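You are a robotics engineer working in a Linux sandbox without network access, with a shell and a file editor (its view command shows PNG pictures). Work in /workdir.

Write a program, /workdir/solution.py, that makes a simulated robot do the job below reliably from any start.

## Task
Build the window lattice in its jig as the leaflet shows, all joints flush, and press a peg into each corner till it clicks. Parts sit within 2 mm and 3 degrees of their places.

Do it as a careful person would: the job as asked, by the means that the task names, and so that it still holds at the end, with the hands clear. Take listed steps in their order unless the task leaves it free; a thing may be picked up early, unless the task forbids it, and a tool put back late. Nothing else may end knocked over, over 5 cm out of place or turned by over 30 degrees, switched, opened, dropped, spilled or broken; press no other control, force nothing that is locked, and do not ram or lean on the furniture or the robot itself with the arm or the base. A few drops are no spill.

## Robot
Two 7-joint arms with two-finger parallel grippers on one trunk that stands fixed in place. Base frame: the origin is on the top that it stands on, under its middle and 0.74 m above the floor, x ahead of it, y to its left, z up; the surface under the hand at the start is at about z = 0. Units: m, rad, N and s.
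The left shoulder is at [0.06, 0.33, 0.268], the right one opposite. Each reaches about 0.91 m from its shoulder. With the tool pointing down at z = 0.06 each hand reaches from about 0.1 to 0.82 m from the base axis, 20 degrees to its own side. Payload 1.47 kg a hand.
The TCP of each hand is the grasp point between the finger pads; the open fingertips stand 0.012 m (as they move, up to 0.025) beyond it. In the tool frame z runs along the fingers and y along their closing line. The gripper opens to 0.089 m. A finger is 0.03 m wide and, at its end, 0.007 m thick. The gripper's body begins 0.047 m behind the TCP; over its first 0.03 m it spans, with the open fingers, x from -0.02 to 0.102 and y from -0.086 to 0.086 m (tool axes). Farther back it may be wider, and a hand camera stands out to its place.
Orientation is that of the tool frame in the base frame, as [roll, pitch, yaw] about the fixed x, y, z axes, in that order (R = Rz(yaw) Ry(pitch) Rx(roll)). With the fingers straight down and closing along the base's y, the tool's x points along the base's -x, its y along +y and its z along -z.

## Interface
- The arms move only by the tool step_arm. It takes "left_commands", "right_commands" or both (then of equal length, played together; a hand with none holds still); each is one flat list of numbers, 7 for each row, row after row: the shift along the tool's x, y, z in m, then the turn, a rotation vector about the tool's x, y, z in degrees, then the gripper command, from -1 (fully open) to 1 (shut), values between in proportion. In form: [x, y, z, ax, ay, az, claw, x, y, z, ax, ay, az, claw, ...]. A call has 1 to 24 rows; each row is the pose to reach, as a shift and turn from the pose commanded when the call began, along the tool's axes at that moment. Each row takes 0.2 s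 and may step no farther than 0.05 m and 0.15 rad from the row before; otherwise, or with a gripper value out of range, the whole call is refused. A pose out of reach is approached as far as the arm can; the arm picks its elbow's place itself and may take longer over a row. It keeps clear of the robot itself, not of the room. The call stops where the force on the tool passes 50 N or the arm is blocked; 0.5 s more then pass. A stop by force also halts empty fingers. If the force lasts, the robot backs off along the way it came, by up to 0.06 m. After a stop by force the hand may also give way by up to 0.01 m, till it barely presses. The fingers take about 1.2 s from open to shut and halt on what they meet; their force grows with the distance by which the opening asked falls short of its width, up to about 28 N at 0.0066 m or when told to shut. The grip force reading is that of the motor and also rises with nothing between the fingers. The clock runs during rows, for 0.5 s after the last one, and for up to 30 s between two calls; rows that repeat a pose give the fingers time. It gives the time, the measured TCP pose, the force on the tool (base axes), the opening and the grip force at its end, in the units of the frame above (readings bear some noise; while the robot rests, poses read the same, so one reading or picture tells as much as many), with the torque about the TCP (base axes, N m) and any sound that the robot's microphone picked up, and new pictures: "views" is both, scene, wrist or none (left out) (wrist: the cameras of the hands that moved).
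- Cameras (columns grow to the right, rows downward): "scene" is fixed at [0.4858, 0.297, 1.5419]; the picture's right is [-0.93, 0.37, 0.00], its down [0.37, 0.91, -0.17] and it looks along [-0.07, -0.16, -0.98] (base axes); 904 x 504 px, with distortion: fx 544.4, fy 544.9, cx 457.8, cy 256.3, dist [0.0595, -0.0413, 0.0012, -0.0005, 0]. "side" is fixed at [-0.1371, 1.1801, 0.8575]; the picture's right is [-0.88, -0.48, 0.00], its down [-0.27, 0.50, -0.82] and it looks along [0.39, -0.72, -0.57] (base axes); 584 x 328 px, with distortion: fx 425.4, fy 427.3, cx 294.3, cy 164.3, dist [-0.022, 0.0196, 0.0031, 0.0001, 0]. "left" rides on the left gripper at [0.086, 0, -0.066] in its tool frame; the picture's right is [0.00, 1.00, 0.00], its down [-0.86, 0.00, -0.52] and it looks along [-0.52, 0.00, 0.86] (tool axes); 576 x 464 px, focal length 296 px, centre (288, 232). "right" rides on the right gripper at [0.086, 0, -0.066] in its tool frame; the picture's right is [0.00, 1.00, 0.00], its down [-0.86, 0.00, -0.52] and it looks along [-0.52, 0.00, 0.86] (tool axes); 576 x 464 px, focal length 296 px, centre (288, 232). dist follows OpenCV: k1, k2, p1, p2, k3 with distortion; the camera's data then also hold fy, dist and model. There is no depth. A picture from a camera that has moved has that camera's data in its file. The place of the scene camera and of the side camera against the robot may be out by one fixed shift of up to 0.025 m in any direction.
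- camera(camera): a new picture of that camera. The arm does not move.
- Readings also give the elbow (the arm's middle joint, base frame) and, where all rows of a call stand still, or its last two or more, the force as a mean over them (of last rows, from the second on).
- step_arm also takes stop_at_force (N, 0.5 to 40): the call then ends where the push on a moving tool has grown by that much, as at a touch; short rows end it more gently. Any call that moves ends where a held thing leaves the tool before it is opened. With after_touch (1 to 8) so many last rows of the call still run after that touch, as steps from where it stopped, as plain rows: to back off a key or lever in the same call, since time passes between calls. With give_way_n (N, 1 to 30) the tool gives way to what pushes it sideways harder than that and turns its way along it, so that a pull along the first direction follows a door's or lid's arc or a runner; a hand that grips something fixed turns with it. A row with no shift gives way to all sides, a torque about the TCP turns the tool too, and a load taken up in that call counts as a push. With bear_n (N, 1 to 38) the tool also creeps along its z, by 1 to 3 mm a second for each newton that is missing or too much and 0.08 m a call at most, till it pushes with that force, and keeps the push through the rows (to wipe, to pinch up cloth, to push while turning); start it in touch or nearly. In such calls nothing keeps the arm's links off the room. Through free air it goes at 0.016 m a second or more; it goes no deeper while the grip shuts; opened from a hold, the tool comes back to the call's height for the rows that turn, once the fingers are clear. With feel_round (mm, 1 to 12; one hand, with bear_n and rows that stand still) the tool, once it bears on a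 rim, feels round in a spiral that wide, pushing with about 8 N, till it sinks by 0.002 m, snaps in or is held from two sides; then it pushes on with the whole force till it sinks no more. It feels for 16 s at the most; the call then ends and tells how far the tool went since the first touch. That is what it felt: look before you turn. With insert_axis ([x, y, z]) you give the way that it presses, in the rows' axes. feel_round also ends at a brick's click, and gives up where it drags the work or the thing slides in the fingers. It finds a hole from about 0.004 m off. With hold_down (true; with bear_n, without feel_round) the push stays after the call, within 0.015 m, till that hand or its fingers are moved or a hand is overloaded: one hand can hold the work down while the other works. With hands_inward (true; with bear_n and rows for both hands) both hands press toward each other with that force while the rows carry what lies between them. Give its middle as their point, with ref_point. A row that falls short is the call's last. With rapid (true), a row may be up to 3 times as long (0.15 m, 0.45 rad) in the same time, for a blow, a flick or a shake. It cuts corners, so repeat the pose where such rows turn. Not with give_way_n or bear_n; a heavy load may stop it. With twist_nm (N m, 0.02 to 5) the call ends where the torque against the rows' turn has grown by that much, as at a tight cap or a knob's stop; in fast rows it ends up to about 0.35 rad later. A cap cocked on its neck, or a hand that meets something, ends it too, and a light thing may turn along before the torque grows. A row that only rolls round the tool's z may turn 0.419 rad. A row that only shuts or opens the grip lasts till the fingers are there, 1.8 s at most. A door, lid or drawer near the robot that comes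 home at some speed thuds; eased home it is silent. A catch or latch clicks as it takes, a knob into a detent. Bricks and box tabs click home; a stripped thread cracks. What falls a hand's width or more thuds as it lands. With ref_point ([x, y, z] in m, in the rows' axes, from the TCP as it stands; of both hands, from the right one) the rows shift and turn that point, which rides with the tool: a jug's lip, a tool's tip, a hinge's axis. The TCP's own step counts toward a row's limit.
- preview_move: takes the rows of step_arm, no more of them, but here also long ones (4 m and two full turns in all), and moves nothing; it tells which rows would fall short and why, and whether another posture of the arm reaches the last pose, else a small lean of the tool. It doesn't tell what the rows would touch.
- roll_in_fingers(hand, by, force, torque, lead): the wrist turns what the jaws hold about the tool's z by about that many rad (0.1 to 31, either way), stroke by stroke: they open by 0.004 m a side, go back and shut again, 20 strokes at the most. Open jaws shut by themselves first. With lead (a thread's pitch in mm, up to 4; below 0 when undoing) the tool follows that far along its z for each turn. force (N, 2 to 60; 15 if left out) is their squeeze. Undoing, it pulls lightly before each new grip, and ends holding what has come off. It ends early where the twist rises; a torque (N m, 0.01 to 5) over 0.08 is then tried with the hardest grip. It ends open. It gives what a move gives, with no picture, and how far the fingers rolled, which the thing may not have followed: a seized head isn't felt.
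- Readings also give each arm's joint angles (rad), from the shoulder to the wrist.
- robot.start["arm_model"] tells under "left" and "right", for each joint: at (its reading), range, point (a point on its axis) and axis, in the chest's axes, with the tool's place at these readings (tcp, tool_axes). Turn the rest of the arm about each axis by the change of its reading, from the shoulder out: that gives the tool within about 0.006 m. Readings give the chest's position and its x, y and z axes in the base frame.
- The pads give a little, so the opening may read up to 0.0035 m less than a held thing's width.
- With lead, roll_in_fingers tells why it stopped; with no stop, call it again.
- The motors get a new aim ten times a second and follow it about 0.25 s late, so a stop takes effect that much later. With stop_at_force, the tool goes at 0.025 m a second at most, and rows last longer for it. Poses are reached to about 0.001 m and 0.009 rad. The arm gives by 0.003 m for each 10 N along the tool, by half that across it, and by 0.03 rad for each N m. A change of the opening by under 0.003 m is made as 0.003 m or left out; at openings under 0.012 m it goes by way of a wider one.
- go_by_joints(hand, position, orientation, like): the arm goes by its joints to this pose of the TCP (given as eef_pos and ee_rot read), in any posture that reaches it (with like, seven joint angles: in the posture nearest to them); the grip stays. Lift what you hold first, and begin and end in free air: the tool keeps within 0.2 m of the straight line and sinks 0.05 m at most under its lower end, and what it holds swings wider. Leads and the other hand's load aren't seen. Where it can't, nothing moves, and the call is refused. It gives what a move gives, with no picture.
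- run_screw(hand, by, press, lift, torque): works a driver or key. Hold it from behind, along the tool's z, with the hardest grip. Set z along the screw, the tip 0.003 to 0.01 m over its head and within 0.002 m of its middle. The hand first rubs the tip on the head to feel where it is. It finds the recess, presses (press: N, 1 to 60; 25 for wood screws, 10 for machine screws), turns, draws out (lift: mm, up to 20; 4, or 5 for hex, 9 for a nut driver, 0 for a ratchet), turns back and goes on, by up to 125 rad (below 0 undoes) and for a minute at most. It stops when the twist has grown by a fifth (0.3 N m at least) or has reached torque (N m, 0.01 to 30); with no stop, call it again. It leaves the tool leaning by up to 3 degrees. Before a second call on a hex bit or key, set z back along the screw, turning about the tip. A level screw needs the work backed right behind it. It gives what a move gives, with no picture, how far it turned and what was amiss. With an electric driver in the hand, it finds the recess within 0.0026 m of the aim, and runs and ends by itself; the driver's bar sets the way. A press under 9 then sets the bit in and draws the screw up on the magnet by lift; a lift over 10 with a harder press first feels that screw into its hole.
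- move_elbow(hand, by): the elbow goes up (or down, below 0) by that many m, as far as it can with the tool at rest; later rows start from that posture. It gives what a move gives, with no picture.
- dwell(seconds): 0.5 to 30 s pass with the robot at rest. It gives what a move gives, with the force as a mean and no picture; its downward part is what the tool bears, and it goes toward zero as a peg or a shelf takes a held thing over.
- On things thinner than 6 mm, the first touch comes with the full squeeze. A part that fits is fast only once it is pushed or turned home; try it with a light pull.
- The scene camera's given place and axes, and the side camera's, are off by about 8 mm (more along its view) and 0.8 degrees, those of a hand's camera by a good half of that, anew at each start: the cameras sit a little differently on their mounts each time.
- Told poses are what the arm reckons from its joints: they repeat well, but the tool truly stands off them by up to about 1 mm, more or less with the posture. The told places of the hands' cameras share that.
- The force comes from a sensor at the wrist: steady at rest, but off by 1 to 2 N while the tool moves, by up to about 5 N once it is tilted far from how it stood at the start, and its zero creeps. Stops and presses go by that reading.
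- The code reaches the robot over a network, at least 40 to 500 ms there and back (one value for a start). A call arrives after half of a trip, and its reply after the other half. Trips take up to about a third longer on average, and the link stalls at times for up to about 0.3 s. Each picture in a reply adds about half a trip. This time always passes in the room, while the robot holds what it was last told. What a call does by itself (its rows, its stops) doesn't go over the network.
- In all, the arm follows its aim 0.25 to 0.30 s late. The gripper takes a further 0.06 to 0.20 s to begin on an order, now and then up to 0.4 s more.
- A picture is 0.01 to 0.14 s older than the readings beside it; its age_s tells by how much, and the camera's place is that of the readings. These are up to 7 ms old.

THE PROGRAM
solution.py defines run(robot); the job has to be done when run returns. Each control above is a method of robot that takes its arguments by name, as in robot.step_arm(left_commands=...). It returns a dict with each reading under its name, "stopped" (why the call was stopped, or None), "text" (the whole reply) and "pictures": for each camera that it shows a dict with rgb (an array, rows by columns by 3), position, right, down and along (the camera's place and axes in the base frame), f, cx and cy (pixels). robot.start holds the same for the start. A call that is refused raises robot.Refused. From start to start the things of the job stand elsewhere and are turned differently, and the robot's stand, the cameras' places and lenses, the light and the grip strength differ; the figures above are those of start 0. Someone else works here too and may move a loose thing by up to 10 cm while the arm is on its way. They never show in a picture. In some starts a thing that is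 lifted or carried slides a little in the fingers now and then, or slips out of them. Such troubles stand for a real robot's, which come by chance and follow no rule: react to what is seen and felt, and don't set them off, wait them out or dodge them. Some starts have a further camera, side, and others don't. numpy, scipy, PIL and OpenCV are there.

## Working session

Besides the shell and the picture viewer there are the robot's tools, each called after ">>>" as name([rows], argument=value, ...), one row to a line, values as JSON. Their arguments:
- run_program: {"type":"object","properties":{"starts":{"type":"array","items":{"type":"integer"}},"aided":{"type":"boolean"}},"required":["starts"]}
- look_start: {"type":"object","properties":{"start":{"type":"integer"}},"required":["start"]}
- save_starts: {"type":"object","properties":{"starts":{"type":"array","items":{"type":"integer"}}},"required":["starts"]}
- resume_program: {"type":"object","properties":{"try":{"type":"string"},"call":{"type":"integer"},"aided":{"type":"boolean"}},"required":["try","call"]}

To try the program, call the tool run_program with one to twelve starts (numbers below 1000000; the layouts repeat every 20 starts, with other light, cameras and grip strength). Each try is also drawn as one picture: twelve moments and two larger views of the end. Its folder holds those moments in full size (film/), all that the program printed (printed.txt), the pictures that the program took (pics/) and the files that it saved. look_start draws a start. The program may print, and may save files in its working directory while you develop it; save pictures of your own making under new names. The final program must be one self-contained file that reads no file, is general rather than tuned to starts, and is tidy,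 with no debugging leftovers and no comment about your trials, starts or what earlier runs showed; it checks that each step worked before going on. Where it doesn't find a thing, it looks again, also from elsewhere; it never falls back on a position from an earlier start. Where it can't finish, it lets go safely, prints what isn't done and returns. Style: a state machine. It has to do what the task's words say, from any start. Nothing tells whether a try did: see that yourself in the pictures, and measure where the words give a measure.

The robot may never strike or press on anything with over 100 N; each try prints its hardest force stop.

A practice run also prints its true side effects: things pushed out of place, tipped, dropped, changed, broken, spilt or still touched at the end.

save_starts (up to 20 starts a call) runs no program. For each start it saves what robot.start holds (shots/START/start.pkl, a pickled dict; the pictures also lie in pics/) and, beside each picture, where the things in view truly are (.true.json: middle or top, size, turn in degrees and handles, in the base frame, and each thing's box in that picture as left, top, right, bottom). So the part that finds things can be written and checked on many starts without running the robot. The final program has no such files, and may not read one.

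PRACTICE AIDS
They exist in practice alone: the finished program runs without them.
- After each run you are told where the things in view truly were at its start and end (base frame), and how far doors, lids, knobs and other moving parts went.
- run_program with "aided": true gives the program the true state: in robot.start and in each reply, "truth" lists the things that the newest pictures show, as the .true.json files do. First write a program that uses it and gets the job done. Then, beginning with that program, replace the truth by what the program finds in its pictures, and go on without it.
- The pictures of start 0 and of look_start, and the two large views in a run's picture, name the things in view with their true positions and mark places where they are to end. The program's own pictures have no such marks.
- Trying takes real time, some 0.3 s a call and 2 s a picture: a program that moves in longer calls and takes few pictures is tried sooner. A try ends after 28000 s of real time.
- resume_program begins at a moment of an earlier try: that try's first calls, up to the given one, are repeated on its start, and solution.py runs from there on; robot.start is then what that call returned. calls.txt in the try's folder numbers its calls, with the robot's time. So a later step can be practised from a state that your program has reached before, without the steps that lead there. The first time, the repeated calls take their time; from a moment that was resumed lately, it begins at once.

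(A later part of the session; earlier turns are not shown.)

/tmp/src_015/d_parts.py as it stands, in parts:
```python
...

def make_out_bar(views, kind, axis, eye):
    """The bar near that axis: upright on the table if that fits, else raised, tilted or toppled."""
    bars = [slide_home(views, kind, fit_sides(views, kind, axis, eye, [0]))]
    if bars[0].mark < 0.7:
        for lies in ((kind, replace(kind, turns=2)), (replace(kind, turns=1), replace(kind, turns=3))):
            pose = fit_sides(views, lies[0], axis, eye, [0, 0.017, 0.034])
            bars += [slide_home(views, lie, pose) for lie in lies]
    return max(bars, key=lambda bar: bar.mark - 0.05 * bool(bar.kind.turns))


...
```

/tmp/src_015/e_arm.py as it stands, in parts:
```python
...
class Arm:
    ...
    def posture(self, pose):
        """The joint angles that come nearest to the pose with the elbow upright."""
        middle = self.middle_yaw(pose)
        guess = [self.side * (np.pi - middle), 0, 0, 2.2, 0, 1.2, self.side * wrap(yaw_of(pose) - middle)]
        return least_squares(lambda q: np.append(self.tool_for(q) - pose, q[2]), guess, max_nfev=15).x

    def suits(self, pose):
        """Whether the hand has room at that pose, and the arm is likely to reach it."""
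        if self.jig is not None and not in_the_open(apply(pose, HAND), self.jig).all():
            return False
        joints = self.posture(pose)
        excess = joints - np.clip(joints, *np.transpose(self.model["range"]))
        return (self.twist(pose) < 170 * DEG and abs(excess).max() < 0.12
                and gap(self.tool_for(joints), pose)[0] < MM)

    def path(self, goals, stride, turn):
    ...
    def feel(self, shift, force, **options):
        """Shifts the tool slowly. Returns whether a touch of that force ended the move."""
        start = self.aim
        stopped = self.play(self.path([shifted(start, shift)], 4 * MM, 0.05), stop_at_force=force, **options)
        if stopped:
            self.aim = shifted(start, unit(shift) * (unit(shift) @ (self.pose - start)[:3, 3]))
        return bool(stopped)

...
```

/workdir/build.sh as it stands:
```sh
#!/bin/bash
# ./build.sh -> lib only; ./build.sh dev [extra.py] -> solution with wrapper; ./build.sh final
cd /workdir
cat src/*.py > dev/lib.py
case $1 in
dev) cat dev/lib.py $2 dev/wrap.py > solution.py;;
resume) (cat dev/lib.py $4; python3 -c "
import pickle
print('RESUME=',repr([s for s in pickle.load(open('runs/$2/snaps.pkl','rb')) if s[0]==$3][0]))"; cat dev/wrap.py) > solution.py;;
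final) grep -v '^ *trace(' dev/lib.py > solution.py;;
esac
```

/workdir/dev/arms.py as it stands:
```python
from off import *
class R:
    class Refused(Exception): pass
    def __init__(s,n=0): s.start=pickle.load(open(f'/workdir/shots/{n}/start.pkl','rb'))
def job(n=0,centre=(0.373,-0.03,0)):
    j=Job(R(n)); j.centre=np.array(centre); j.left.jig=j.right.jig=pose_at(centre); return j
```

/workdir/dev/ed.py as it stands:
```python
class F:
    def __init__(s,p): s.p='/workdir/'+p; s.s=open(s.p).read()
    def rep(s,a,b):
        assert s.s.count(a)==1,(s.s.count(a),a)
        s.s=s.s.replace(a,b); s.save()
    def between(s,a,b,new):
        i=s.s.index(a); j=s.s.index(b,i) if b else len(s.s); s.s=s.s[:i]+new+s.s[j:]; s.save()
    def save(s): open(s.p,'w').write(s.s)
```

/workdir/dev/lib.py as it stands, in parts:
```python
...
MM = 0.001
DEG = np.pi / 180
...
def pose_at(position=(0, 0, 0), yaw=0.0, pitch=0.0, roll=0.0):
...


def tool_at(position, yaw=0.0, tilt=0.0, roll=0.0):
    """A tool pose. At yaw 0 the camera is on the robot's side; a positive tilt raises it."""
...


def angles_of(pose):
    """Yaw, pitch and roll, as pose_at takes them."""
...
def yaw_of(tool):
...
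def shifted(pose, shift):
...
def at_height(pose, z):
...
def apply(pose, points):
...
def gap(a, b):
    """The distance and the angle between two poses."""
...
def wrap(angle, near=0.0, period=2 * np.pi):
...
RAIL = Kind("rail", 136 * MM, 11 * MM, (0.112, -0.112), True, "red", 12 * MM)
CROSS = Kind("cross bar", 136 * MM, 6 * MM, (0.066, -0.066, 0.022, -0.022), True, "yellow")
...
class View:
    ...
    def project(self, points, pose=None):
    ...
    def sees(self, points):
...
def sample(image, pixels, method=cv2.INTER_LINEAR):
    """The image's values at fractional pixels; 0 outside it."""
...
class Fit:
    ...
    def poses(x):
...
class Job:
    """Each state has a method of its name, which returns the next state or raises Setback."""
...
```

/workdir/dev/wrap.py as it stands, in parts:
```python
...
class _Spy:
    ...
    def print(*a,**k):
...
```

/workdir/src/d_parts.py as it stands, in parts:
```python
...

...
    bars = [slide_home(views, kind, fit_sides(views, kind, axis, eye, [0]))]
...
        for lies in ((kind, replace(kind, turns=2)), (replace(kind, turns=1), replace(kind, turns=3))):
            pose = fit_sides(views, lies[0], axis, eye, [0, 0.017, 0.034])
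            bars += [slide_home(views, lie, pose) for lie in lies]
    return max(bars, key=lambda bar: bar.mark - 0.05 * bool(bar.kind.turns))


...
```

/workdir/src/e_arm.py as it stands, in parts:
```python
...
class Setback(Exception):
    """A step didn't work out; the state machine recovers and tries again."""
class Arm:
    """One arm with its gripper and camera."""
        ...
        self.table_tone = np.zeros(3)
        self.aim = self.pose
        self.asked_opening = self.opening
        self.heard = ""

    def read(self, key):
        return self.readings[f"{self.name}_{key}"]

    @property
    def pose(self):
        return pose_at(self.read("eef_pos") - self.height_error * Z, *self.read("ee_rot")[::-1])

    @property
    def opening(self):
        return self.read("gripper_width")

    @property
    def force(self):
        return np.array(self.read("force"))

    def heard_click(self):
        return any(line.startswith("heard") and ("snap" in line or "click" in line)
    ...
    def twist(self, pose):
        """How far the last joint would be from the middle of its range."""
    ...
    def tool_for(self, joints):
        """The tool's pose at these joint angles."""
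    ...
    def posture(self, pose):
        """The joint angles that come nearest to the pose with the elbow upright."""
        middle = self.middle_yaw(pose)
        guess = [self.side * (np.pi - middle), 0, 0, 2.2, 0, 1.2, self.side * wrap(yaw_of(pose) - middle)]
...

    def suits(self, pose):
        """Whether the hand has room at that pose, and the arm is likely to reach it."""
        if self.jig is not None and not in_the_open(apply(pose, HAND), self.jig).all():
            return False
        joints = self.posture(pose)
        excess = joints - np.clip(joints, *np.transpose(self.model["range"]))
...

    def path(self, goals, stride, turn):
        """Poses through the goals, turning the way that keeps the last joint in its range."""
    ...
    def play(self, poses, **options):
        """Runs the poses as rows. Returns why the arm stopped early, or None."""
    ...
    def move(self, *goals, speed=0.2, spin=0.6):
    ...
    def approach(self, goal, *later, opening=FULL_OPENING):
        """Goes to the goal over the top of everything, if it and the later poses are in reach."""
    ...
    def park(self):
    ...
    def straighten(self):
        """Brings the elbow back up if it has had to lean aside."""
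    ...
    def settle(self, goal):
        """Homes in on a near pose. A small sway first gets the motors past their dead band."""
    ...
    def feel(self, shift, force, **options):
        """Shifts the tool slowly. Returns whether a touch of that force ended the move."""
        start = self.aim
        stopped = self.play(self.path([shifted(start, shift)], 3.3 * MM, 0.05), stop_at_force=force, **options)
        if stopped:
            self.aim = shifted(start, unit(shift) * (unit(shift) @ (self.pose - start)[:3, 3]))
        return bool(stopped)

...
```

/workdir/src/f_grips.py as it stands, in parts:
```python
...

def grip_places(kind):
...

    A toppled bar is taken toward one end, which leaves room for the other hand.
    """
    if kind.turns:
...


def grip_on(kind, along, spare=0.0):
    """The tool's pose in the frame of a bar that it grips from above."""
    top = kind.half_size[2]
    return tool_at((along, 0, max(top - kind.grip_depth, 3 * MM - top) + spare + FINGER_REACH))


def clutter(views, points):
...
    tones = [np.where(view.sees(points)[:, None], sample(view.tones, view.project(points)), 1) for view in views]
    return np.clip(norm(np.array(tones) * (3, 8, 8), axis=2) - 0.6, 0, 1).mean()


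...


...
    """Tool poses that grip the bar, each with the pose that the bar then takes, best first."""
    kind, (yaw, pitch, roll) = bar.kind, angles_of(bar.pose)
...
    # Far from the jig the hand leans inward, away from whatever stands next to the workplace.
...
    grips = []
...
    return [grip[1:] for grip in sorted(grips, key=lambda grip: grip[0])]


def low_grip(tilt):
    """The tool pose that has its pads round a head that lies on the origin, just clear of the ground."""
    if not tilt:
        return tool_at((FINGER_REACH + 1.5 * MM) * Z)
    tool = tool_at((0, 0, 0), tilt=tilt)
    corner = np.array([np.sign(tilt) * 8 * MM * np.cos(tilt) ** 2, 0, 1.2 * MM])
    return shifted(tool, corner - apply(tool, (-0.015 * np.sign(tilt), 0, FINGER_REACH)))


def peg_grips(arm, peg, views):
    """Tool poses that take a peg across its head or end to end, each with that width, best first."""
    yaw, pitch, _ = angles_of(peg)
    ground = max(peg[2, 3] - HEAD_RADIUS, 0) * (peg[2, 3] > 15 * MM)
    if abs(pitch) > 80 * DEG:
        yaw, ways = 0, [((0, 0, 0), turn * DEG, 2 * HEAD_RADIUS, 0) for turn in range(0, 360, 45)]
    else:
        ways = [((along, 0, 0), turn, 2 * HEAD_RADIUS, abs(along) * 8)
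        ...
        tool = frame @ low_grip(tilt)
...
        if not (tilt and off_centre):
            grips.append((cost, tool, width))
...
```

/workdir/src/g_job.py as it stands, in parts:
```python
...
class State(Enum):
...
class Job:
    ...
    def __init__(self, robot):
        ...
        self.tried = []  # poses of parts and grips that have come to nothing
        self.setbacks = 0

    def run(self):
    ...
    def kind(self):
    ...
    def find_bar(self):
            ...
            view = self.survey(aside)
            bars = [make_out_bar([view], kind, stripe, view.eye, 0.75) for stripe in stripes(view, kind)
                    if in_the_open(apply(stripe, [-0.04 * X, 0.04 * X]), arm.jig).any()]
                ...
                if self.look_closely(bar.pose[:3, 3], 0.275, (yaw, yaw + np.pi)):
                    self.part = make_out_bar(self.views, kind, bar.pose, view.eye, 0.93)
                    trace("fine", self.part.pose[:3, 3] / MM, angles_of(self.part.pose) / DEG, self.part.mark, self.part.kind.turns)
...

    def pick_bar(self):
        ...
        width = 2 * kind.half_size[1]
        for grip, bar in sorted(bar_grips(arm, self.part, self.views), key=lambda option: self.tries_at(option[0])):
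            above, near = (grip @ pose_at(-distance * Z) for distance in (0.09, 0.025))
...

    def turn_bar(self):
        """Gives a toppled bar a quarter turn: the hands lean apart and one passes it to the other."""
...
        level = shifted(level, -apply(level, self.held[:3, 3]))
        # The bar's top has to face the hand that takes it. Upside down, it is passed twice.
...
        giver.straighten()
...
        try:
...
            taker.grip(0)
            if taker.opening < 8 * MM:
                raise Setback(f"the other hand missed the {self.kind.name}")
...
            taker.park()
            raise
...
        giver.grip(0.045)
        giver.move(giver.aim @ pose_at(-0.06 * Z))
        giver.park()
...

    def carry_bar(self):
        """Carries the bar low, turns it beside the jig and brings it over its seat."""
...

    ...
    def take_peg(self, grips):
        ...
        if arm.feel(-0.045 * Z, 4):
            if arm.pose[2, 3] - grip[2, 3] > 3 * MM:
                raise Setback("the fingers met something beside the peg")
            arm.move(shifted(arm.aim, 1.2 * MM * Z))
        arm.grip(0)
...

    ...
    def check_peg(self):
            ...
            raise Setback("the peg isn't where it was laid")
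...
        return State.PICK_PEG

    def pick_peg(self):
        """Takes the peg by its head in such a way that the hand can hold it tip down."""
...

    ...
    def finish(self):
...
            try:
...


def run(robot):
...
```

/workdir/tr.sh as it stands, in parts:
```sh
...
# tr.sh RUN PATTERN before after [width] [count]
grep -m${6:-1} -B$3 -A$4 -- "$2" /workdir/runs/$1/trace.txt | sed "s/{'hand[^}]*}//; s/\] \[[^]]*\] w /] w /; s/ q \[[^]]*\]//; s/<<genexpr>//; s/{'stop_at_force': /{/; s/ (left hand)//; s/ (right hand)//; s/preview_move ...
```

View /workdir/m.png

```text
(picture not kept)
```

```bash
cd /workdir && python3 - <<'E'
import sys; sys.path.insert(0,'dev')
from ed import F
g=F('src/g_job.py'); a=F('src/e_arm.py'); f=F('src/f_grips.py'); p=F('src/d_parts.py')
a.rep("""        return least_squares(lambda q: np.append(self.tool_for(q) - pose, q[2]), guess, max_nfev=15).x
""","""        joints = least_squares(lambda q: np.append(self.tool_for(q) - pose, q[2]), guess, max_nfev=15).x
        return np.r_[joints[:6], wrap(joints[6])]
""")
a.rep("""        return (self.twist(pose) < 170 * DEG and abs(excess).max() < 0.12
                and gap(self.tool_for(joints), pose)[0] < MM)
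""","""        return abs(excess).max() < 0.12 and gap(self.tool_for(joints), pose)[0] < MM
""")
a.rep("[shifted(start, shift)], 4 * MM, 0.05)","[shifted(start, shift)], 3.3 * MM, 0.05)")
f.between("def grip_places","def grip_on",'''def grip_places(kind):
    """Where along a bar the fingers will fit into the lattice.

    A toppled bar is taken toward one end, which leaves room for the other hand.
    """
    if kind.turns:
        return -0.075, -0.11
    return (-0.027, 0.027, -0.08, 0.08) if kind.upper else (0, -0.044, 0.044, -0.086, 0.086)


''')
f.between("def bar_grips","def low_grip",'''def clutter(views, points):
    """How unlike the bare table these points look, from 0 to 1."""
    tones = [np.where(view.sees(points)[:, None], sample(view.tones, view.project(points)), 1) for view in views]
    return np.clip(norm(np.array(tones) * (3, 8, 8), axis=2) - 0.6, 0, 1).mean()


def finger_room(width, z):
    """Points that the open fingers pass on either side of a part of that width."""
    return [(x, s * (width / 2 + y * MM), z) for x in np.linspace(-0.015, 0.015, 11)
            for y in (5, 7, 9, 12, 15, 19) for s in (1, -1)]


def bar_grips(arm, bar, views):
    """Tool poses that grip the bar, each with the pose that the bar then takes, best first."""
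    kind, (yaw, pitch, roll) = bar.kind, angles_of(bar.pose)
    _, half_width, top = kind.half_size
    middle = np.r_[bar.pose[:2, 3], max(bar.pose[2, 3], top)]
    # Far from the jig the hand leans inward, away from whatever stands next to the workplace.
    lean = np.interp(middle[1] - arm.jig[1, 3], (-0.46, -0.39, 0.39, 0.46), (-17, 0, 0, 17)) * DEG
    lean *= np.cos(yaw) * (kind.turns % 2 == 0)
    grips = []
    for along, aside, turn in product(grip_places(kind), (0, 2.5 * MM, -2.5 * MM), (0, np.pi)):
        gripped = pose_at(middle, yaw, pitch, roll + lean) @ pose_at(aside * Y)
        tool = gripped @ pose_at(yaw=turn) @ grip_on(kind, along, 0.012 * abs(lean))
        room = apply(bar.pose @ pose_at(aside * Y, turn) @ pose_at(along * X), finger_room(2 * half_width, top))
        cost = clutter(views, room) + 2 * abs(along) + 30 * abs(aside) + 0.08 * arm.twist(tool)
        grips.append((cost, tool, gripped))
    return [grip[1:] for grip in sorted(grips, key=lambda grip: grip[0])]


''')
f.rep("""        beneath = [(x, s * (width / 2 + y), 0) for x in np.linspace(-0.015, 0.015, 11)
                   for y in np.linspace(0.005, 0.012, 4) for s in (1, -1)]
        cost = (clutter(views, apply(frame, beneath)) * (not ground) + off_centre + 9 * width
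                + max(0.3 * tilt, -0.6 * tilt) + 0.01 * arm.twist(tool))
""","""        cost = (clutter(views, apply(frame, finger_room(width, 0))) * (not ground) + off_centre + 9 * width
                + max(0.3 * tilt, -0.6 * tilt) + 0.15 * (arm.twist(tool) / np.pi) ** 8)
""")
p.rep('''def make_out_bar(views, kind, axis, eye):
    """The bar near that axis: upright on the table if that fits, else raised, tilted or toppled."""''',
'''def make_out_bar(views, kind, axis, eye, good):
    """The bar near that axis: upright on the table if its mark is good, else raised, tilted or toppled."""''')
p.rep("if bars[0].mark < 0.7:","if bars[0].mark < good:")
g.rep("make_out_bar([view], kind, stripe, view.eye)","make_out_bar([view], kind, stripe, view.eye, 0.75)")
g.rep("make_out_bar(self.views, kind, bar.pose, view.eye)","make_out_bar(self.views, kind, bar.pose, view.eye, 0.93)")
g.rep("bar_grips(arm, self.part)","bar_grips(arm, self.part, self.views)")
g.rep("        self.setbacks, self.tried = 0, []\n","        self.setbacks = 0\n")
g.between("        if gap(self.part.pose, self.bench)[1] < 30","    def pick_peg","""        if gap(self.part.pose, self.bench)[1] > 30 * DEG:
            raise Setback("the peg doesn't lie the right way round yet")
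        return State.PICK_PEG

""")
g.between("    def turn_bar","    def carry_bar",'''    def turn_bar(self):
        """Gives a toppled bar a quarter turn: the hands lean apart and one passes it to the other."""
        giver, taker = self.arm, self.other_arm
        place = pose_at((self.centre[0] + 0.02, 0, 0.14))
        level = tool_at((0, 0, 0), -giver.side * 90 * DEG)
        level = shifted(level, -apply(level, self.held[:3, 3]))
        # The bar's top has to face the hand that takes it. Upside down, it is passed twice.
        facing = round((level @ self.held)[0, 2])
        lean = pose_at(pitch=(5 - 45 * (facing or 1)) * DEG)
        grip = (grip_on(self.kind, -0.027 if self.kind.upper else -0.044) if facing
                else grip_on(replace(self.kind, turns=1), -0.075))
        grip = pose_at(yaw=giver.side * 90 * DEG) @ grip
        give, take = place @ lean @ level, place @ lean @ pose_at(pitch=(facing or 1) * 90 * DEG) @ grip
        lifted = at_height(giver.aim @ self.held, place[2, 3])
        giver.move(*(bar @ inv(self.held) for bar in (lifted, place @ shifted(lifted, -lifted[:3, 3]))), speed=0.1)
        giver.straighten()
        giver.move(place @ level, give, speed=0.1)
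        giver.settle(give)
        try:
            if not taker.approach(take @ pose_at(-0.05 * Z), take, opening=0.05):
                raise Setback(f"the other hand can't reach the {self.kind.name}")
            taker.feel(0.05 * take[:3, 2], 6)
            taker.grip(0)
            if taker.opening < 8 * MM:
                raise Setback(f"the other hand missed the {self.kind.name}")
        except Setback:
            taker.park()
            raise
        self.arm, self.held = taker, inv(taker.pose) @ giver.pose @ self.held
        giver.grip(0.045)
        giver.move(giver.aim @ pose_at(-0.06 * Z))
        giver.park()
        taker.move(place @ grip, speed=0.1)
        return State.CARRY_BAR if facing else State.TURN_BAR

''')
g.rep("""    @property
    def corner(self):""","""    @property
    def other_arm(self):
        return self.left if self.arm is self.right else self.right

    @property
    def corner(self):""")
g.rep("for arm in (self.arm, self.left if self.arm is self.right else self.right):","for arm in (self.arm, self.other_arm):")
E
cat > dev/x_one.py <<'E'

def experiment(j):
    done=j.part_done
    j.part_done=lambda: (done(),State.FINISH)[1]
    j.run()
E
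./build.sh resume 018_start74 499 dev/x_one.py
```

```text
(no output)
```

>>> resume_program(try="runs/018_start74", call=499, aided=true)

```text
start 74: the program ran to its end; ended at 818 s after 37 calls; force stops 0; side effects: none; picture: runs/019_start74/film.png
truly, at the start (base frame, m): lattice stile middle [0.351, 0.261, 0.011], turned -1.0 degrees; lower lattice bar middle [0.426, 0.36, 0.011], turned -3.0 degrees; lower lattice bar middle [0.25, 0.426, 0.011], turned 0.0 degrees; lower lattice bar middle [0.303, 0.607, 0.011], turned -179.0 degrees; lattice stile middle [0.384, 0.315, 0.011], turned -2.0 degrees; lattice rail middle [0.382, -0.107, 0.011], turned 3.0 degrees; cross lattice bar middle [0.39, -0.22, 0.011], turned 2.0 degrees; cross lattice bar middle [0.373, -0.26, 0.011], turned 1.0 degrees; cross lattice bar middle [0.399, -0.307, 0.011], turned -2.0 degrees; cross lattice bar middle [0.355, -0.351, 0.011], turned -3.0 degrees; lattice rail middle [0.375, -0.169, 0.011], turned 0.0 degrees; corner peg middle [0.508, 0.42, 0.008], turned 82.0 degrees; corner peg middle [0.492, 0.485, 0.008], turned -68.0 degrees; corner peg middle [0.295, 0.484, 0.008], turned -178.0 degrees; corner peg middle [0.334, 0.221, 0.008], turned 113.0 degrees; leaflet middle [0.64, 0.054, 0.133], turned -90.0 degrees
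truly, at the end (base frame, m): lattice stile middle [0.373, -0.04, 0.023], turned 0.0 degrees; lower lattice bar middle [0.373, 0.016, 0.023], turned 0.0 degrees; lower lattice bar middle [0.373, 0.07, 0.023], turned 0.0 degrees; lower lattice bar middle [0.373, 0.124, 0.023], turned -180.0 degrees; lattice stile middle [0.373, 0.18, 0.023], turned 0.0 degrees; lattice rail middle [0.485, 0.07, 0.023], turned 90.0 degrees; cross lattice bar middle [0.439, 0.07, 0.023], turned 90.0 degrees; cross lattice bar middle [0.307, 0.07, 0.023], turned 90.0 degrees; cross lattice bar middle [0.395, 0.07, 0.023], turned 90.0 degrees; cross lattice bar middle [0.351, 0.07, 0.023], turned -90.0 degrees; lattice rail middle [0.261, 0.07, 0.023], turned 90.0 degrees; corner peg middle [0.508, 0.42, 0.008], turned 82.0 degrees; corner peg middle [0.492, 0.485, 0.008], turned -68.0 degrees; corner peg middle [0.295, 0.484, 0.008], turned -178.0 degrees; corner peg middle [0.334, 0.221, 0.008], turned 113.0 degrees; clamping wedge middle [0.286, -0.498, 0.046], turned -90.0 degrees
Not done: the peg at (+112, -110) mm, the peg at (-112, -110) mm, the peg at (+112, +110) mm, the peg at (-112, +110) mm
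```

```bash
cd /workdir; cat runs/019_start74/trace.txt | sed "s/{'hand[^}]*}//; s/\] \[[^]]*\] w /] w /" | grep -v "every row" | cut -c1-200 | head -48
```

```text
  .. STATE TURN_BAR @499
snap failed Can't get local object 'experiment.<locals>.<lambda>'
500 move<turn_bar<experiment r 752.4 [468.5, -1.8, 161.3] [179.2, -0.1, 0.2] F [0.7, 0.5, -1.0] w 0.022 27.7 q [0.5, 0.3, 0.2, 1.9, -0.1, 1.0, 0.7]  
501 move<turn_bar<experiment r 757.5 [378.1, -74.1, 156.2] [90.2, 0.1, -40.2] F [0.3, 0.1, 0.2] w 0.022 27.9 q [-0.1, -0.5, 0.9, 2.8, -0.7, 0.2, 3.0]  
502 settle<turn_bar<experiment r 759.1 [378.1, -74.5, 155.5] [89.7, 0.2, -40.2] F [0.2, 0.4, -0.1] w 0.022 27.4 q [-0.1, -0.5, 0.9, 2.8, -0.7, 0.2, 3.0]  
503 settle<turn_bar<experiment r 760.7 [378.4, -74.8, 155.8] [90.1, 0.1, -40.0] F [0.5, 0.1, -0.1] w 0.022 27.8 q [-0.1, -0.5, 0.9, 2.8, -0.5, 0.2, 2.9]  
504 swing<approach<turn_bar<experiment l 764.8 [445.8, 26.3, 184.4] [-90.2, 0.2, -50.0] F [-0.4, 0.7, -1.1] w 0.0888 0.0 q [0.5, 0.8, 0.0, 1.1, 0.4, 2.0, 2.1]  
505 grip<approach<turn_bar l 766.3 [445.8, 26.5, 184.2] [-90.1, 0.2, -50.0] F [-1.0, 0.8, -1.0] w 0.05 0.1 q [0.5, 0.8, 0.0, 1.1, 0.4, 2.0, 2.1]  
507 move<approach<turn_bar l 767.4 [445.8, 26.5, 184.3] [-90.1, 0.2, -50.0] F [-0.6, 0.7, -1.2] w 0.05 0.0 q [0.5, 0.8, 0.0, 1.1, 0.4, 2.0, 2.1]  
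508 feel<turn_bar<experiment l 771.3 [407.3, 26.8, 151.9] [-90.2, 0.2, -50.0] F [-0.7, 0.8, -0.8] w 0.05 0.1 q [0.5, 0.7, 0.0, 1.4, 0.4, 1.8, 2.0] {'stop_at_force': 6} 
509 grip<turn_bar<experiment l 772.9 [407.2, 27.2, 151.8] [-90.1, 0.2, -50.0] F [-1.1, 1.3, -0.5] w 0.012 28.2 q [0.5, 0.7, 0.0, 1.4, 0.4, 1.8, 2.0]  
510 grip<turn_bar<experiment r 774.1 [378.4, -74.8, 155.8] [90.2, -0.0, -39.9] F [0.5, 0.1, 0.2] w 0.0448 0.1 q [-0.1, -0.5, 0.9, 2.8, -0.5, 0.2, 2.9]  
511 move<turn_bar<experiment r 775.1 [340.1, -75.2, 201.4] [90.2, -0.1, -40.0] F [0.4, 0.5, 0.1] w 0.0448 0.1 q [0.3, -0.7, 0.7, 2.8, -0.3, 0.4, 2.8]  
512 swing<approach<travel<park<turn_bar r 779.9 [179.9, -619.9, 347.3] [159.7, 0.1, 0.0] F [0.9, 0.0, -0.5] w 0.0448 0.0 q [-1.1, -0.6, -0.0, 2.2, -0.0, 1.5, -0.8]  
513 grip<approach<travel<park r 781.5 [180.0, -619.9, 347.2] [160.1, -0.0, 0.0] F [0.9, 0.1, -0.5] w 0.0888 0.1 q [-1.1, -0.6, -0.0, 2.2, -0.0, 1.5, -0.8]  
515 move<approach<travel<park r 782.5 [180.0, -619.9, 347.2] [160.1, -0.0, 0.0] F [0.9, 0.1, -0.6] w 0.0888 0.0 q [-1.1, -0.6, -0.0, 2.2, -0.0, 1.5, -0.8]  
516 move<turn_bar<experiment l 784.7 [392.6, 26.7, 158.8] [-90.1, 0.0, -0.1] F [0.4, 0.0, -0.4] w 0.012 27.8 q [0.7, 0.0, 0.0, 2.2, 0.0, 0.9, 2.3]  
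  .. STATE CARRY_BAR @516
snap failed Can't get local object 'experiment.<locals>.<lambda>'
517 move<carry_bar<experiment l 785.9 [373.0, 27.2, 178.5] [-90.1, 0.2, 0.2] F [0.3, 0.1, -0.7] w 0.012 27.7 q [0.7, -0.1, 0.0, 2.2, -0.0, 0.9, 2.3]  
518 move<carry_bar<experiment l 788.8 [351.3, 96.4, 80.4] [-90.1, 0.2, 0.2] F [0.4, 0.2, -0.1] w 0.012 27.5 q [0.7, -0.1, 0.0, 2.6, -0.0, 0.6, 2.3]  
  .. STATE SEAT_BAR @518
snap failed Can't get local object 'experiment.<locals>.<lambda>'
519 look<seat_bar<experiment camera left view 0
  .. held [-0.04  0.31 -1.49 -0.07 46.69 -1.37] 0.9 jig [-0.42  0.27 -0.05 -0.08  0.39  0.34] 0.91
520 move<seat_bar<experiment l 790.4 [351.6, 98.2, 68.5] [-89.8, -2.5, 0.0] F [0.6, 0.3, -0.5] w 0.012 28.2 q [0.7, -0.0, -0.0, 2.6, 0.1, 0.5, 2.2]  
521 settle<seat_bar<experiment l 792.0 [351.2, 98.2, 68.1] [-89.8, -2.5, 0.0] F [0.3, 0.1, -0.3] w 0.012 27.9 q [0.7, -0.0, -0.0, 2.6, 0.1, 0.5, 2.2]  
522 feel<seat_bar<experiment l 794.7 [351.2, 97.7, 44.3] [-89.9, -2.1, 0.0] F [0.4, 0.2, 0.2] w 0.012 28.3 q [0.7, 0.0, -0.0, 2.6, 0.1, 0.5, 2.2] {'stop_at_force': 8} stopped in row 10 (left hand): fo
  .. proud [-0.35  0.18 -2.62  1.16  3.92 -0.38]
523 grip<let_go<seat_bar l 795.9 [351.2, 97.8, 44.3] [-89.8, -2.1, 0.0] F [0.4, 0.4, -0.1] w 0.0192 0.0 q [0.7, 0.0, -0.0, 2.6, 0.1, 0.5, 2.2]  
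  .. STATE PRESS_BAR @523
snap failed Can't get local object 'experiment.<locals>.<lambda>'
524 move<rise<press_bar l 797.0 [350.8, 98.4, 78.6] [-89.8, -2.1, 0.0] F [0.5, 0.0, -0.1] w 0.0192 0.0 q [0.7, -0.1, -0.0, 2.6, 0.1, 0.6, 2.2]  
525 move<press_bar<experiment l 799.2 [351.3, -10.8, 83.9] [-90.0, -0.2, -0.1] F [0.5, 0.0, -0.5] w 0.0 21.0 q [0.8, 0.2, 0.1, 2.3, -0.0, 0.7, 2.4]  
526 feel<press_bar<experiment l 802.1 [351.6, -11.0, 58.3] [-90.0, -0.1, -0.1] F [0.0, 0.9, 1.6] w 0.0 21.8 q [0.8, 0.2, 0.1, 2.3, -0.0, 0.6, 2.5] {'stop_at_force': 15} stopped in row 11 (left hand): 
  .. pressed -0.3
527 move<press_bar<experiment l 804.7 [350.8, 151.1, 83.0] [-90.0, -0.1, -0.1] F [0.2, -0.1, 0.1] w 0.0 21.2 q [0.6, -0.2, -0.0, 2.7, -0.0, 0.6, 2.1]  
528 feel<press_bar<experiment l 807.5 [350.9, 151.3, 58.4] [-90.0, -0.1, -0.1] F [0.1, 0.1, 0.6] w 0.0 21.7 q [0.6, -0.1, -0.0, 2.7, 0.0, 0.5, 2.1] {'stop_at_force': 15} stopped in row 11 (left hand):
  .. pressed -0.2
  .. STATE FINISH @528
snap failed Can't get local object 'experiment.<locals>.<lambda>'
529 move<rise<approach<travel l 809.3 [349.9, 151.8, 179.5] [-90.0, -0.1, -0.0] F [0.4, 0.0, -0.4] w 0.0 21.3 q [0.6, -0.4, -0.0, 2.6, 0.0, 1.0, 2.1]  
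530 swing<approach<travel<park<finish l 813.3 [180.0, 619.1, 348.1] [-160.0, 0.1, -0.1] F [0.7, 0.0, -0.3] w 0.0 21.3 q [-1.1, -0.6, -0.0, 2.2, -0.0, 1.5, -0.8]  
531 grip<approach<travel<park l 815.3 [180.1, 619.2, 347.6] [-160.0, 0.1, -0.1] F [0.3, 0.0, -0.3] w 0.0888 0.0 q [-1.1, -0.6, -0.0, 2.2, -0.0, 1.5, -0.8]  
533 move<approach<travel<park l 816.4 [180.2, 619.2, 347.6] [-160.0, 0.1, -0.1] F [0.1, -0.2, -0.4] w 0.0888 0.0 q [-1.1, -0.6, -0.0, 2.2, -0.0, 1.5, -0.8]  
534 swing<approach<travel<park<finish r 817.2 [180.0, -619.9, 347.2] [160.1, -0.0, 0.0] F [0.9, 0.2, -0.5] w 0.0888 0.1 q [-1.1, -0.6, -0.0, 2.2, -0.0, 1.5, -0.8]  
536 move<approach<travel<park r 818.2 [180.0, -619.9, 347.2] [160.1, -0.0, 0.0] F [0.9, 0.3, -0.6] w 0.0888 0.0 q [-1.1, -0.6, -0.0, 2.2, -0.0, 1.5, -0.8]  
  >> Not done: the peg at (+112, -110) mm, the peg at (-112, -110) mm, the peg at (+112, +110) mm, the peg at (-112, +110) mm
```

View /workdir/runs/019_start74/film.png

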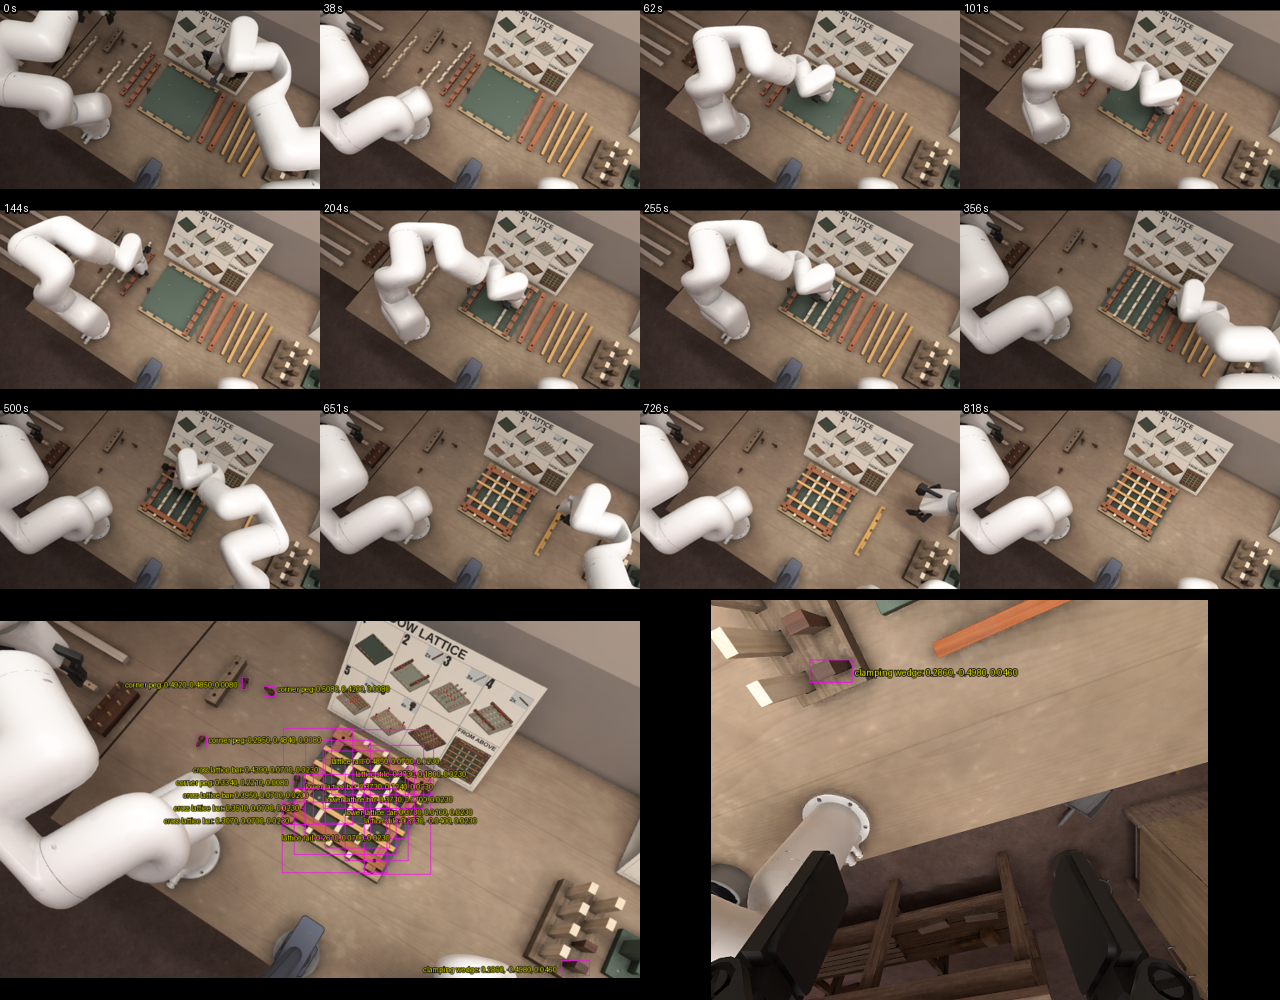

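```bash
cd /workdir/dev && cat > x_one.py <<'E'

def experiment(j):
    done=Job.part_done
    Job.part_done=lambda s: (done(s),State.FINISH)[1]
    j.run()
E
python3 - <<'E'
from arms import *
for cx in (0.323,0.373):
  j=job(0,(cx,-0.03,0)); arm=j.left
  for dx,z,bias in ((0.02,0.14,5),(0.02,0.18,20),(0.04,0.2,20),(0.02,0.2,25),(0.04,0.17,15)):
    out=[]
    for lean in (-45,45):
      for along in (-0.027,-0.11):
        t=pose_at((cx+dx,0,z))@pose_at(pitch=(bias+lean)*DEG)@pose_at(yaw=-90*DEG)@grip_on(CROSS,along)
        q=arm.posture(t); out.append(f'{np.round(q[3:],1)} {int(arm.suits(t))}{int(arm.suits(t@pose_at(-0.06*Z)))}')
    print(cx,dx,z,bias,*out)
E
```

```text
0.323 0.02 0.14 5 [ 2.6 -1.1  0.7 -2.8] 11 [ 2.9 -1.1  0.6 -2.9] 11 [1.6 0.4 1.7 2. ] 11 [1.8 0.3 1.7 1.9] 11
0.323 0.02 0.18 20 [ 2.5 -0.6  0.7  2.9] 11 [ 2.8 -0.5  0.7  2.7] 11 [1.4 0.5 2.1 2.1] 00 [1.6 0.4 2.  1.9] 00
0.323 0.04 0.2 20 [ 2.5 -0.5  0.8  2.8] 11 [ 2.7 -0.5  0.7  2.6] 11 [1.3 0.5 2.2 2.1] 10 [1.5 0.4 2.1 1.9] 10
0.323 0.02 0.2 25 [ 2.5 -0.4  0.8  2.8] 11 [ 2.7 -0.3  0.8  2.6] 11 [1.3 0.6 2.2 2.1] 00 [1.5 0.4 2.2 1.9] 00
0.323 0.04 0.17 15 [ 2.6 -0.7  0.7  3.1] 11 [ 2.8 -0.7  0.6  2.9] 11 [1.4 0.5 2.  2. ] 10 [1.6 0.4 2.  1.9] 10
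0.373 0.02 0.14 5 [ 2.6 -1.2  0.6 -2.8] 11 [ 2.8 -1.3  0.4 -2.9] 11 [1.4 0.4 1.8 2. ] 11 [1.6 0.3 1.8 1.9] 11
0.373 0.02 0.18 20 [ 2.5 -0.5  0.7  2.8] 11 [ 2.7 -0.5  0.6  2.6] 11 [1.1 0.5 2.2 2.1] 00 [1.3 0.4 2.2 1.9] 00
0.373 0.04 0.2 20 [ 2.4 -0.5  0.7  2.7] 11 [ 2.6 -0.4  0.6  2.5] 11 [0.8 0.5 2.3 2.2] 10 [1.1 0.4 2.3 2. ] 10
0.373 0.02 0.2 25 [ 2.4 -0.4  0.8  2.7] 11 [ 2.6 -0.3  0.7  2.5] 11 [1.  0.6 2.3 2.2] 00 [1.2 0.4 2.3 2. ] 00
0.373 0.04 0.17 15 [ 2.5 -0.7  0.6  3. ] 11 [ 2.7 -0.7  0.5  2.8] 11 [1.  0.5 2.2 2.1] 10 [1.3 0.3 2.1 1.9] 10
```

```bash
cd /workdir/dev && python3 - <<'E'
from arms import *
for cx in (0.323,0.373):
  j=job(0,(cx,-0.03,0))
  for dx,z,bias,rot in ((0.02,0.14,5,35),(0.02,0.14,10,35),(0.02,0.14,15,45),(0.0,0.12,10,60),(0.0,0.12,0,75),(0.0,0.12,0,90)):
    out=[]
    for lean,arm in ((-45,j.left),(45,j.right)):
      for along in (-0.027,-0.11):
        t=pose_at((cx+dx,0,z),-rot*DEG)@pose_at(pitch=(bias+lean)*DEG)@pose_at(yaw=-90*DEG*arm.side)@grip_on(CROSS,along)
        q=arm.posture(t); out.append(f'{np.round(q[3:],1)} {int(arm.suits(t))}{int(arm.suits(t@pose_at(-0.06*Z)))}')
    print(cx,dx,z,bias,rot,*out)
E
```

```text
0.323 0.02 0.14 5 35 [ 2.7 -1.7  0.  -3. ] 11 [ 3.  -0.1 -0.2  1.7] 11 [2.1 0.7 1.4 2.2] 11 [2.4 0.7 1.4 2.2] 11
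0.323 0.02 0.14 10 35 [ 2.8 -1.   0.   2.6] 11 [ 2.9  0.  -0.1  1.5] 11 [2.1 0.8 1.5 2.2] 11 [2.3 0.7 1.5 2.1] 11
0.323 0.02 0.14 15 45 [ 2.8 -0.   0.1  1.6] 11 [2.7 0.5 0.1 1. ] 11 [2.2 0.9 1.4 2.2] 11 [2.5 0.9 1.4 2.1] 11
0.323 0.0 0.12 10 60 [2.7 1.4 0.  0.2] 11 [2.6 1.3 0.2 0. ] 11 [2.5 1.1 1.1 2.2] 11 [2.8 1.1 1.1 2.2] 11
0.323 0.0 0.12 0 75 [ 2.7  1.8  0.4 -0.6] 11 [ 2.5  1.5  0.5 -0.6] 11 [2.7 1.2 0.8 2.5] 11 [2.9 1.3 0.7 2.6] 11
0.323 0.0 0.12 0 90 [ 2.6  1.4  0.6 -0.6] 11 [ 2.4  1.3  0.7 -0.6] 11 [2.8 1.5 0.5 2.6] 11 [2.9 1.7 0.3 2.6] 11
0.373 0.02 0.14 5 35 [ 2.7  1.2 -0.3  0.8] 11 [ 2.7 -0.8 -0.3  2.2] 11 [1.9 0.7 1.5 2.3] 11 [2.2 0.6 1.4 2.2] 11
0.373 0.02 0.14 10 35 [ 2.7 -0.8 -0.   2.4] 11 [ 2.7  0.6 -0.   1. ] 11 [1.9 0.7 1.5 2.2] 11 [2.2 0.7 1.5 2.1] 11
0.373 0.02 0.14 15 45 [2.7 0.2 0.1 1.3] 11 [2.6 0.6 0.2 0.8] 11 [2.  0.9 1.5 2.2] 11 [2.3 0.8 1.5 2.1] 11
0.373 0.0 0.12 10 60 [2.6 1.3 0.1 0.1] 11 [ 2.5  1.2  0.3 -0. ] 11 [2.3 1.1 1.2 2.3] 11 [2.6 1.1 1.2 2.2] 11
0.373 0.0 0.12 0 75 [ 2.6  1.6  0.4 -0.6] 11 [ 2.4  1.4  0.6 -0.5] 11 [2.5 1.2 0.8 2.5] 11 [2.8 1.2 0.8 2.5] 11
0.373 0.0 0.12 0 90 [ 2.5  1.3  0.7 -0.6] 11 [ 2.2  1.2  0.7 -0.5] 11 [2.6 1.4 0.6 2.6] 11 [2.8 1.6 0.5 2.6] 11
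```

```bash
cd /workdir && python3 - <<'E'
import sys; sys.path.insert(0,'dev')
from ed import F
g=F('src/g_job.py')
g.rep("(self.centre[0] + 0.02, 0, 0.14))","(self.centre[0] + 0.02, 0, 0.18))")
g.rep("(5 - 45 * (facing or 1))","(15 - 45 * (facing or 1))")
g.rep("if arm.pose[2, 3] - grip[2, 3] > 3 * MM:","if arm.pose[2, 3] - grip[2, 3] > 4 * MM:")
g.rep("arm.move(shifted(arm.aim, 1.2 * MM * Z))","arm.move(shifted(arm.aim, MM * Z))")
E
cat > dev/x_drop.py <<'E'

# torture test: lets parts fall on purpose
def run(robot):
    rng=np.random.default_rng(int(robot.start['pictures']['left']['rgb'].sum())%100000)
    j=Job(robot); play=Arm.play; plan={'left':None,'part':None}
    def myplay(arm,poses,**o):
        part=(len(j.bars_to_lay),len(j.corners_to_peg))
        if j.state in (State.CARRY_BAR,) and plan['part']!=part:
            plan['part']=part; u=rng.random()
            plan['left']=-1 if u<0.35 else int(rng.integers(4,50 if j.kind.upper else 24)) if u<0.8 else None
        if j.state is State.CARRY_BAR and plan['left'] is not None:
            n=plan['left']
            if n<len(poses):
                plan['left']=None
                if n<0:
                    up=at_height(arm.aim,0.085); up=tool_at(up[:3,3],yaw_of(up),0,rng.choice([-1,1])*rng.uniform(25,50)*DEG*(abs(up[1,3]-j.centre[1])<0.33 or 0.3))
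                    play(arm,arm.path([at_height(arm.aim,0.085),up],0.02,0.1))
                elif n: play(arm,poses[:n])
                arm.asked_opening=0.06; play(arm,[arm.aim]); arm.asked_opening=0; play(arm,[arm.aim])
                raise Setback(f'TEST DROP {n}')
            plan['left']-=len(poses)
        return play(arm,poses,**o)
    Arm.play=myplay
    j.corners_to_peg=[]
    j.run()
E
./build.sh dev dev/x_drop.py; cd dev; python3 - <<'E'
from arms import *
for cx in (0.323,0.373):
  j=job(0,(cx,-0.03,0)); arm=j.left
  for dx,z,bias in ((0.02,0.18,15),):
    out=[]
    for lean in (-45,45):
      for along in (-0.027,-0.11):
        t=pose_at((cx+dx,0,z))@pose_at(pitch=(bias+lean)*DEG)@pose_at(yaw=-90*DEG)@grip_on(RAIL,along)
        q=arm.posture(t); out.append(f'{np.round(q[3:],1)} {int(arm.suits(t))}{int(arm.suits(t@pose_at(-0.05*Z)))}')
    print(cx,dx,z,bias,*out)
E
```

```text
0.323 0.02 0.18 15 [ 2.6 -0.7  0.7  3.1] 11 [ 2.8 -0.6  0.7  2.9] 11 [1.4 0.5 2.  2.1] 10 [1.6 0.4 2.  1.9] 10
0.373 0.02 0.18 15 [ 2.5 -0.7  0.7  3. ] 11 [ 2.7 -0.6  0.6  2.8] 11 [1.1 0.5 2.1 2.1] 10 [1.4 0.3 2.1 1.9] 10
```

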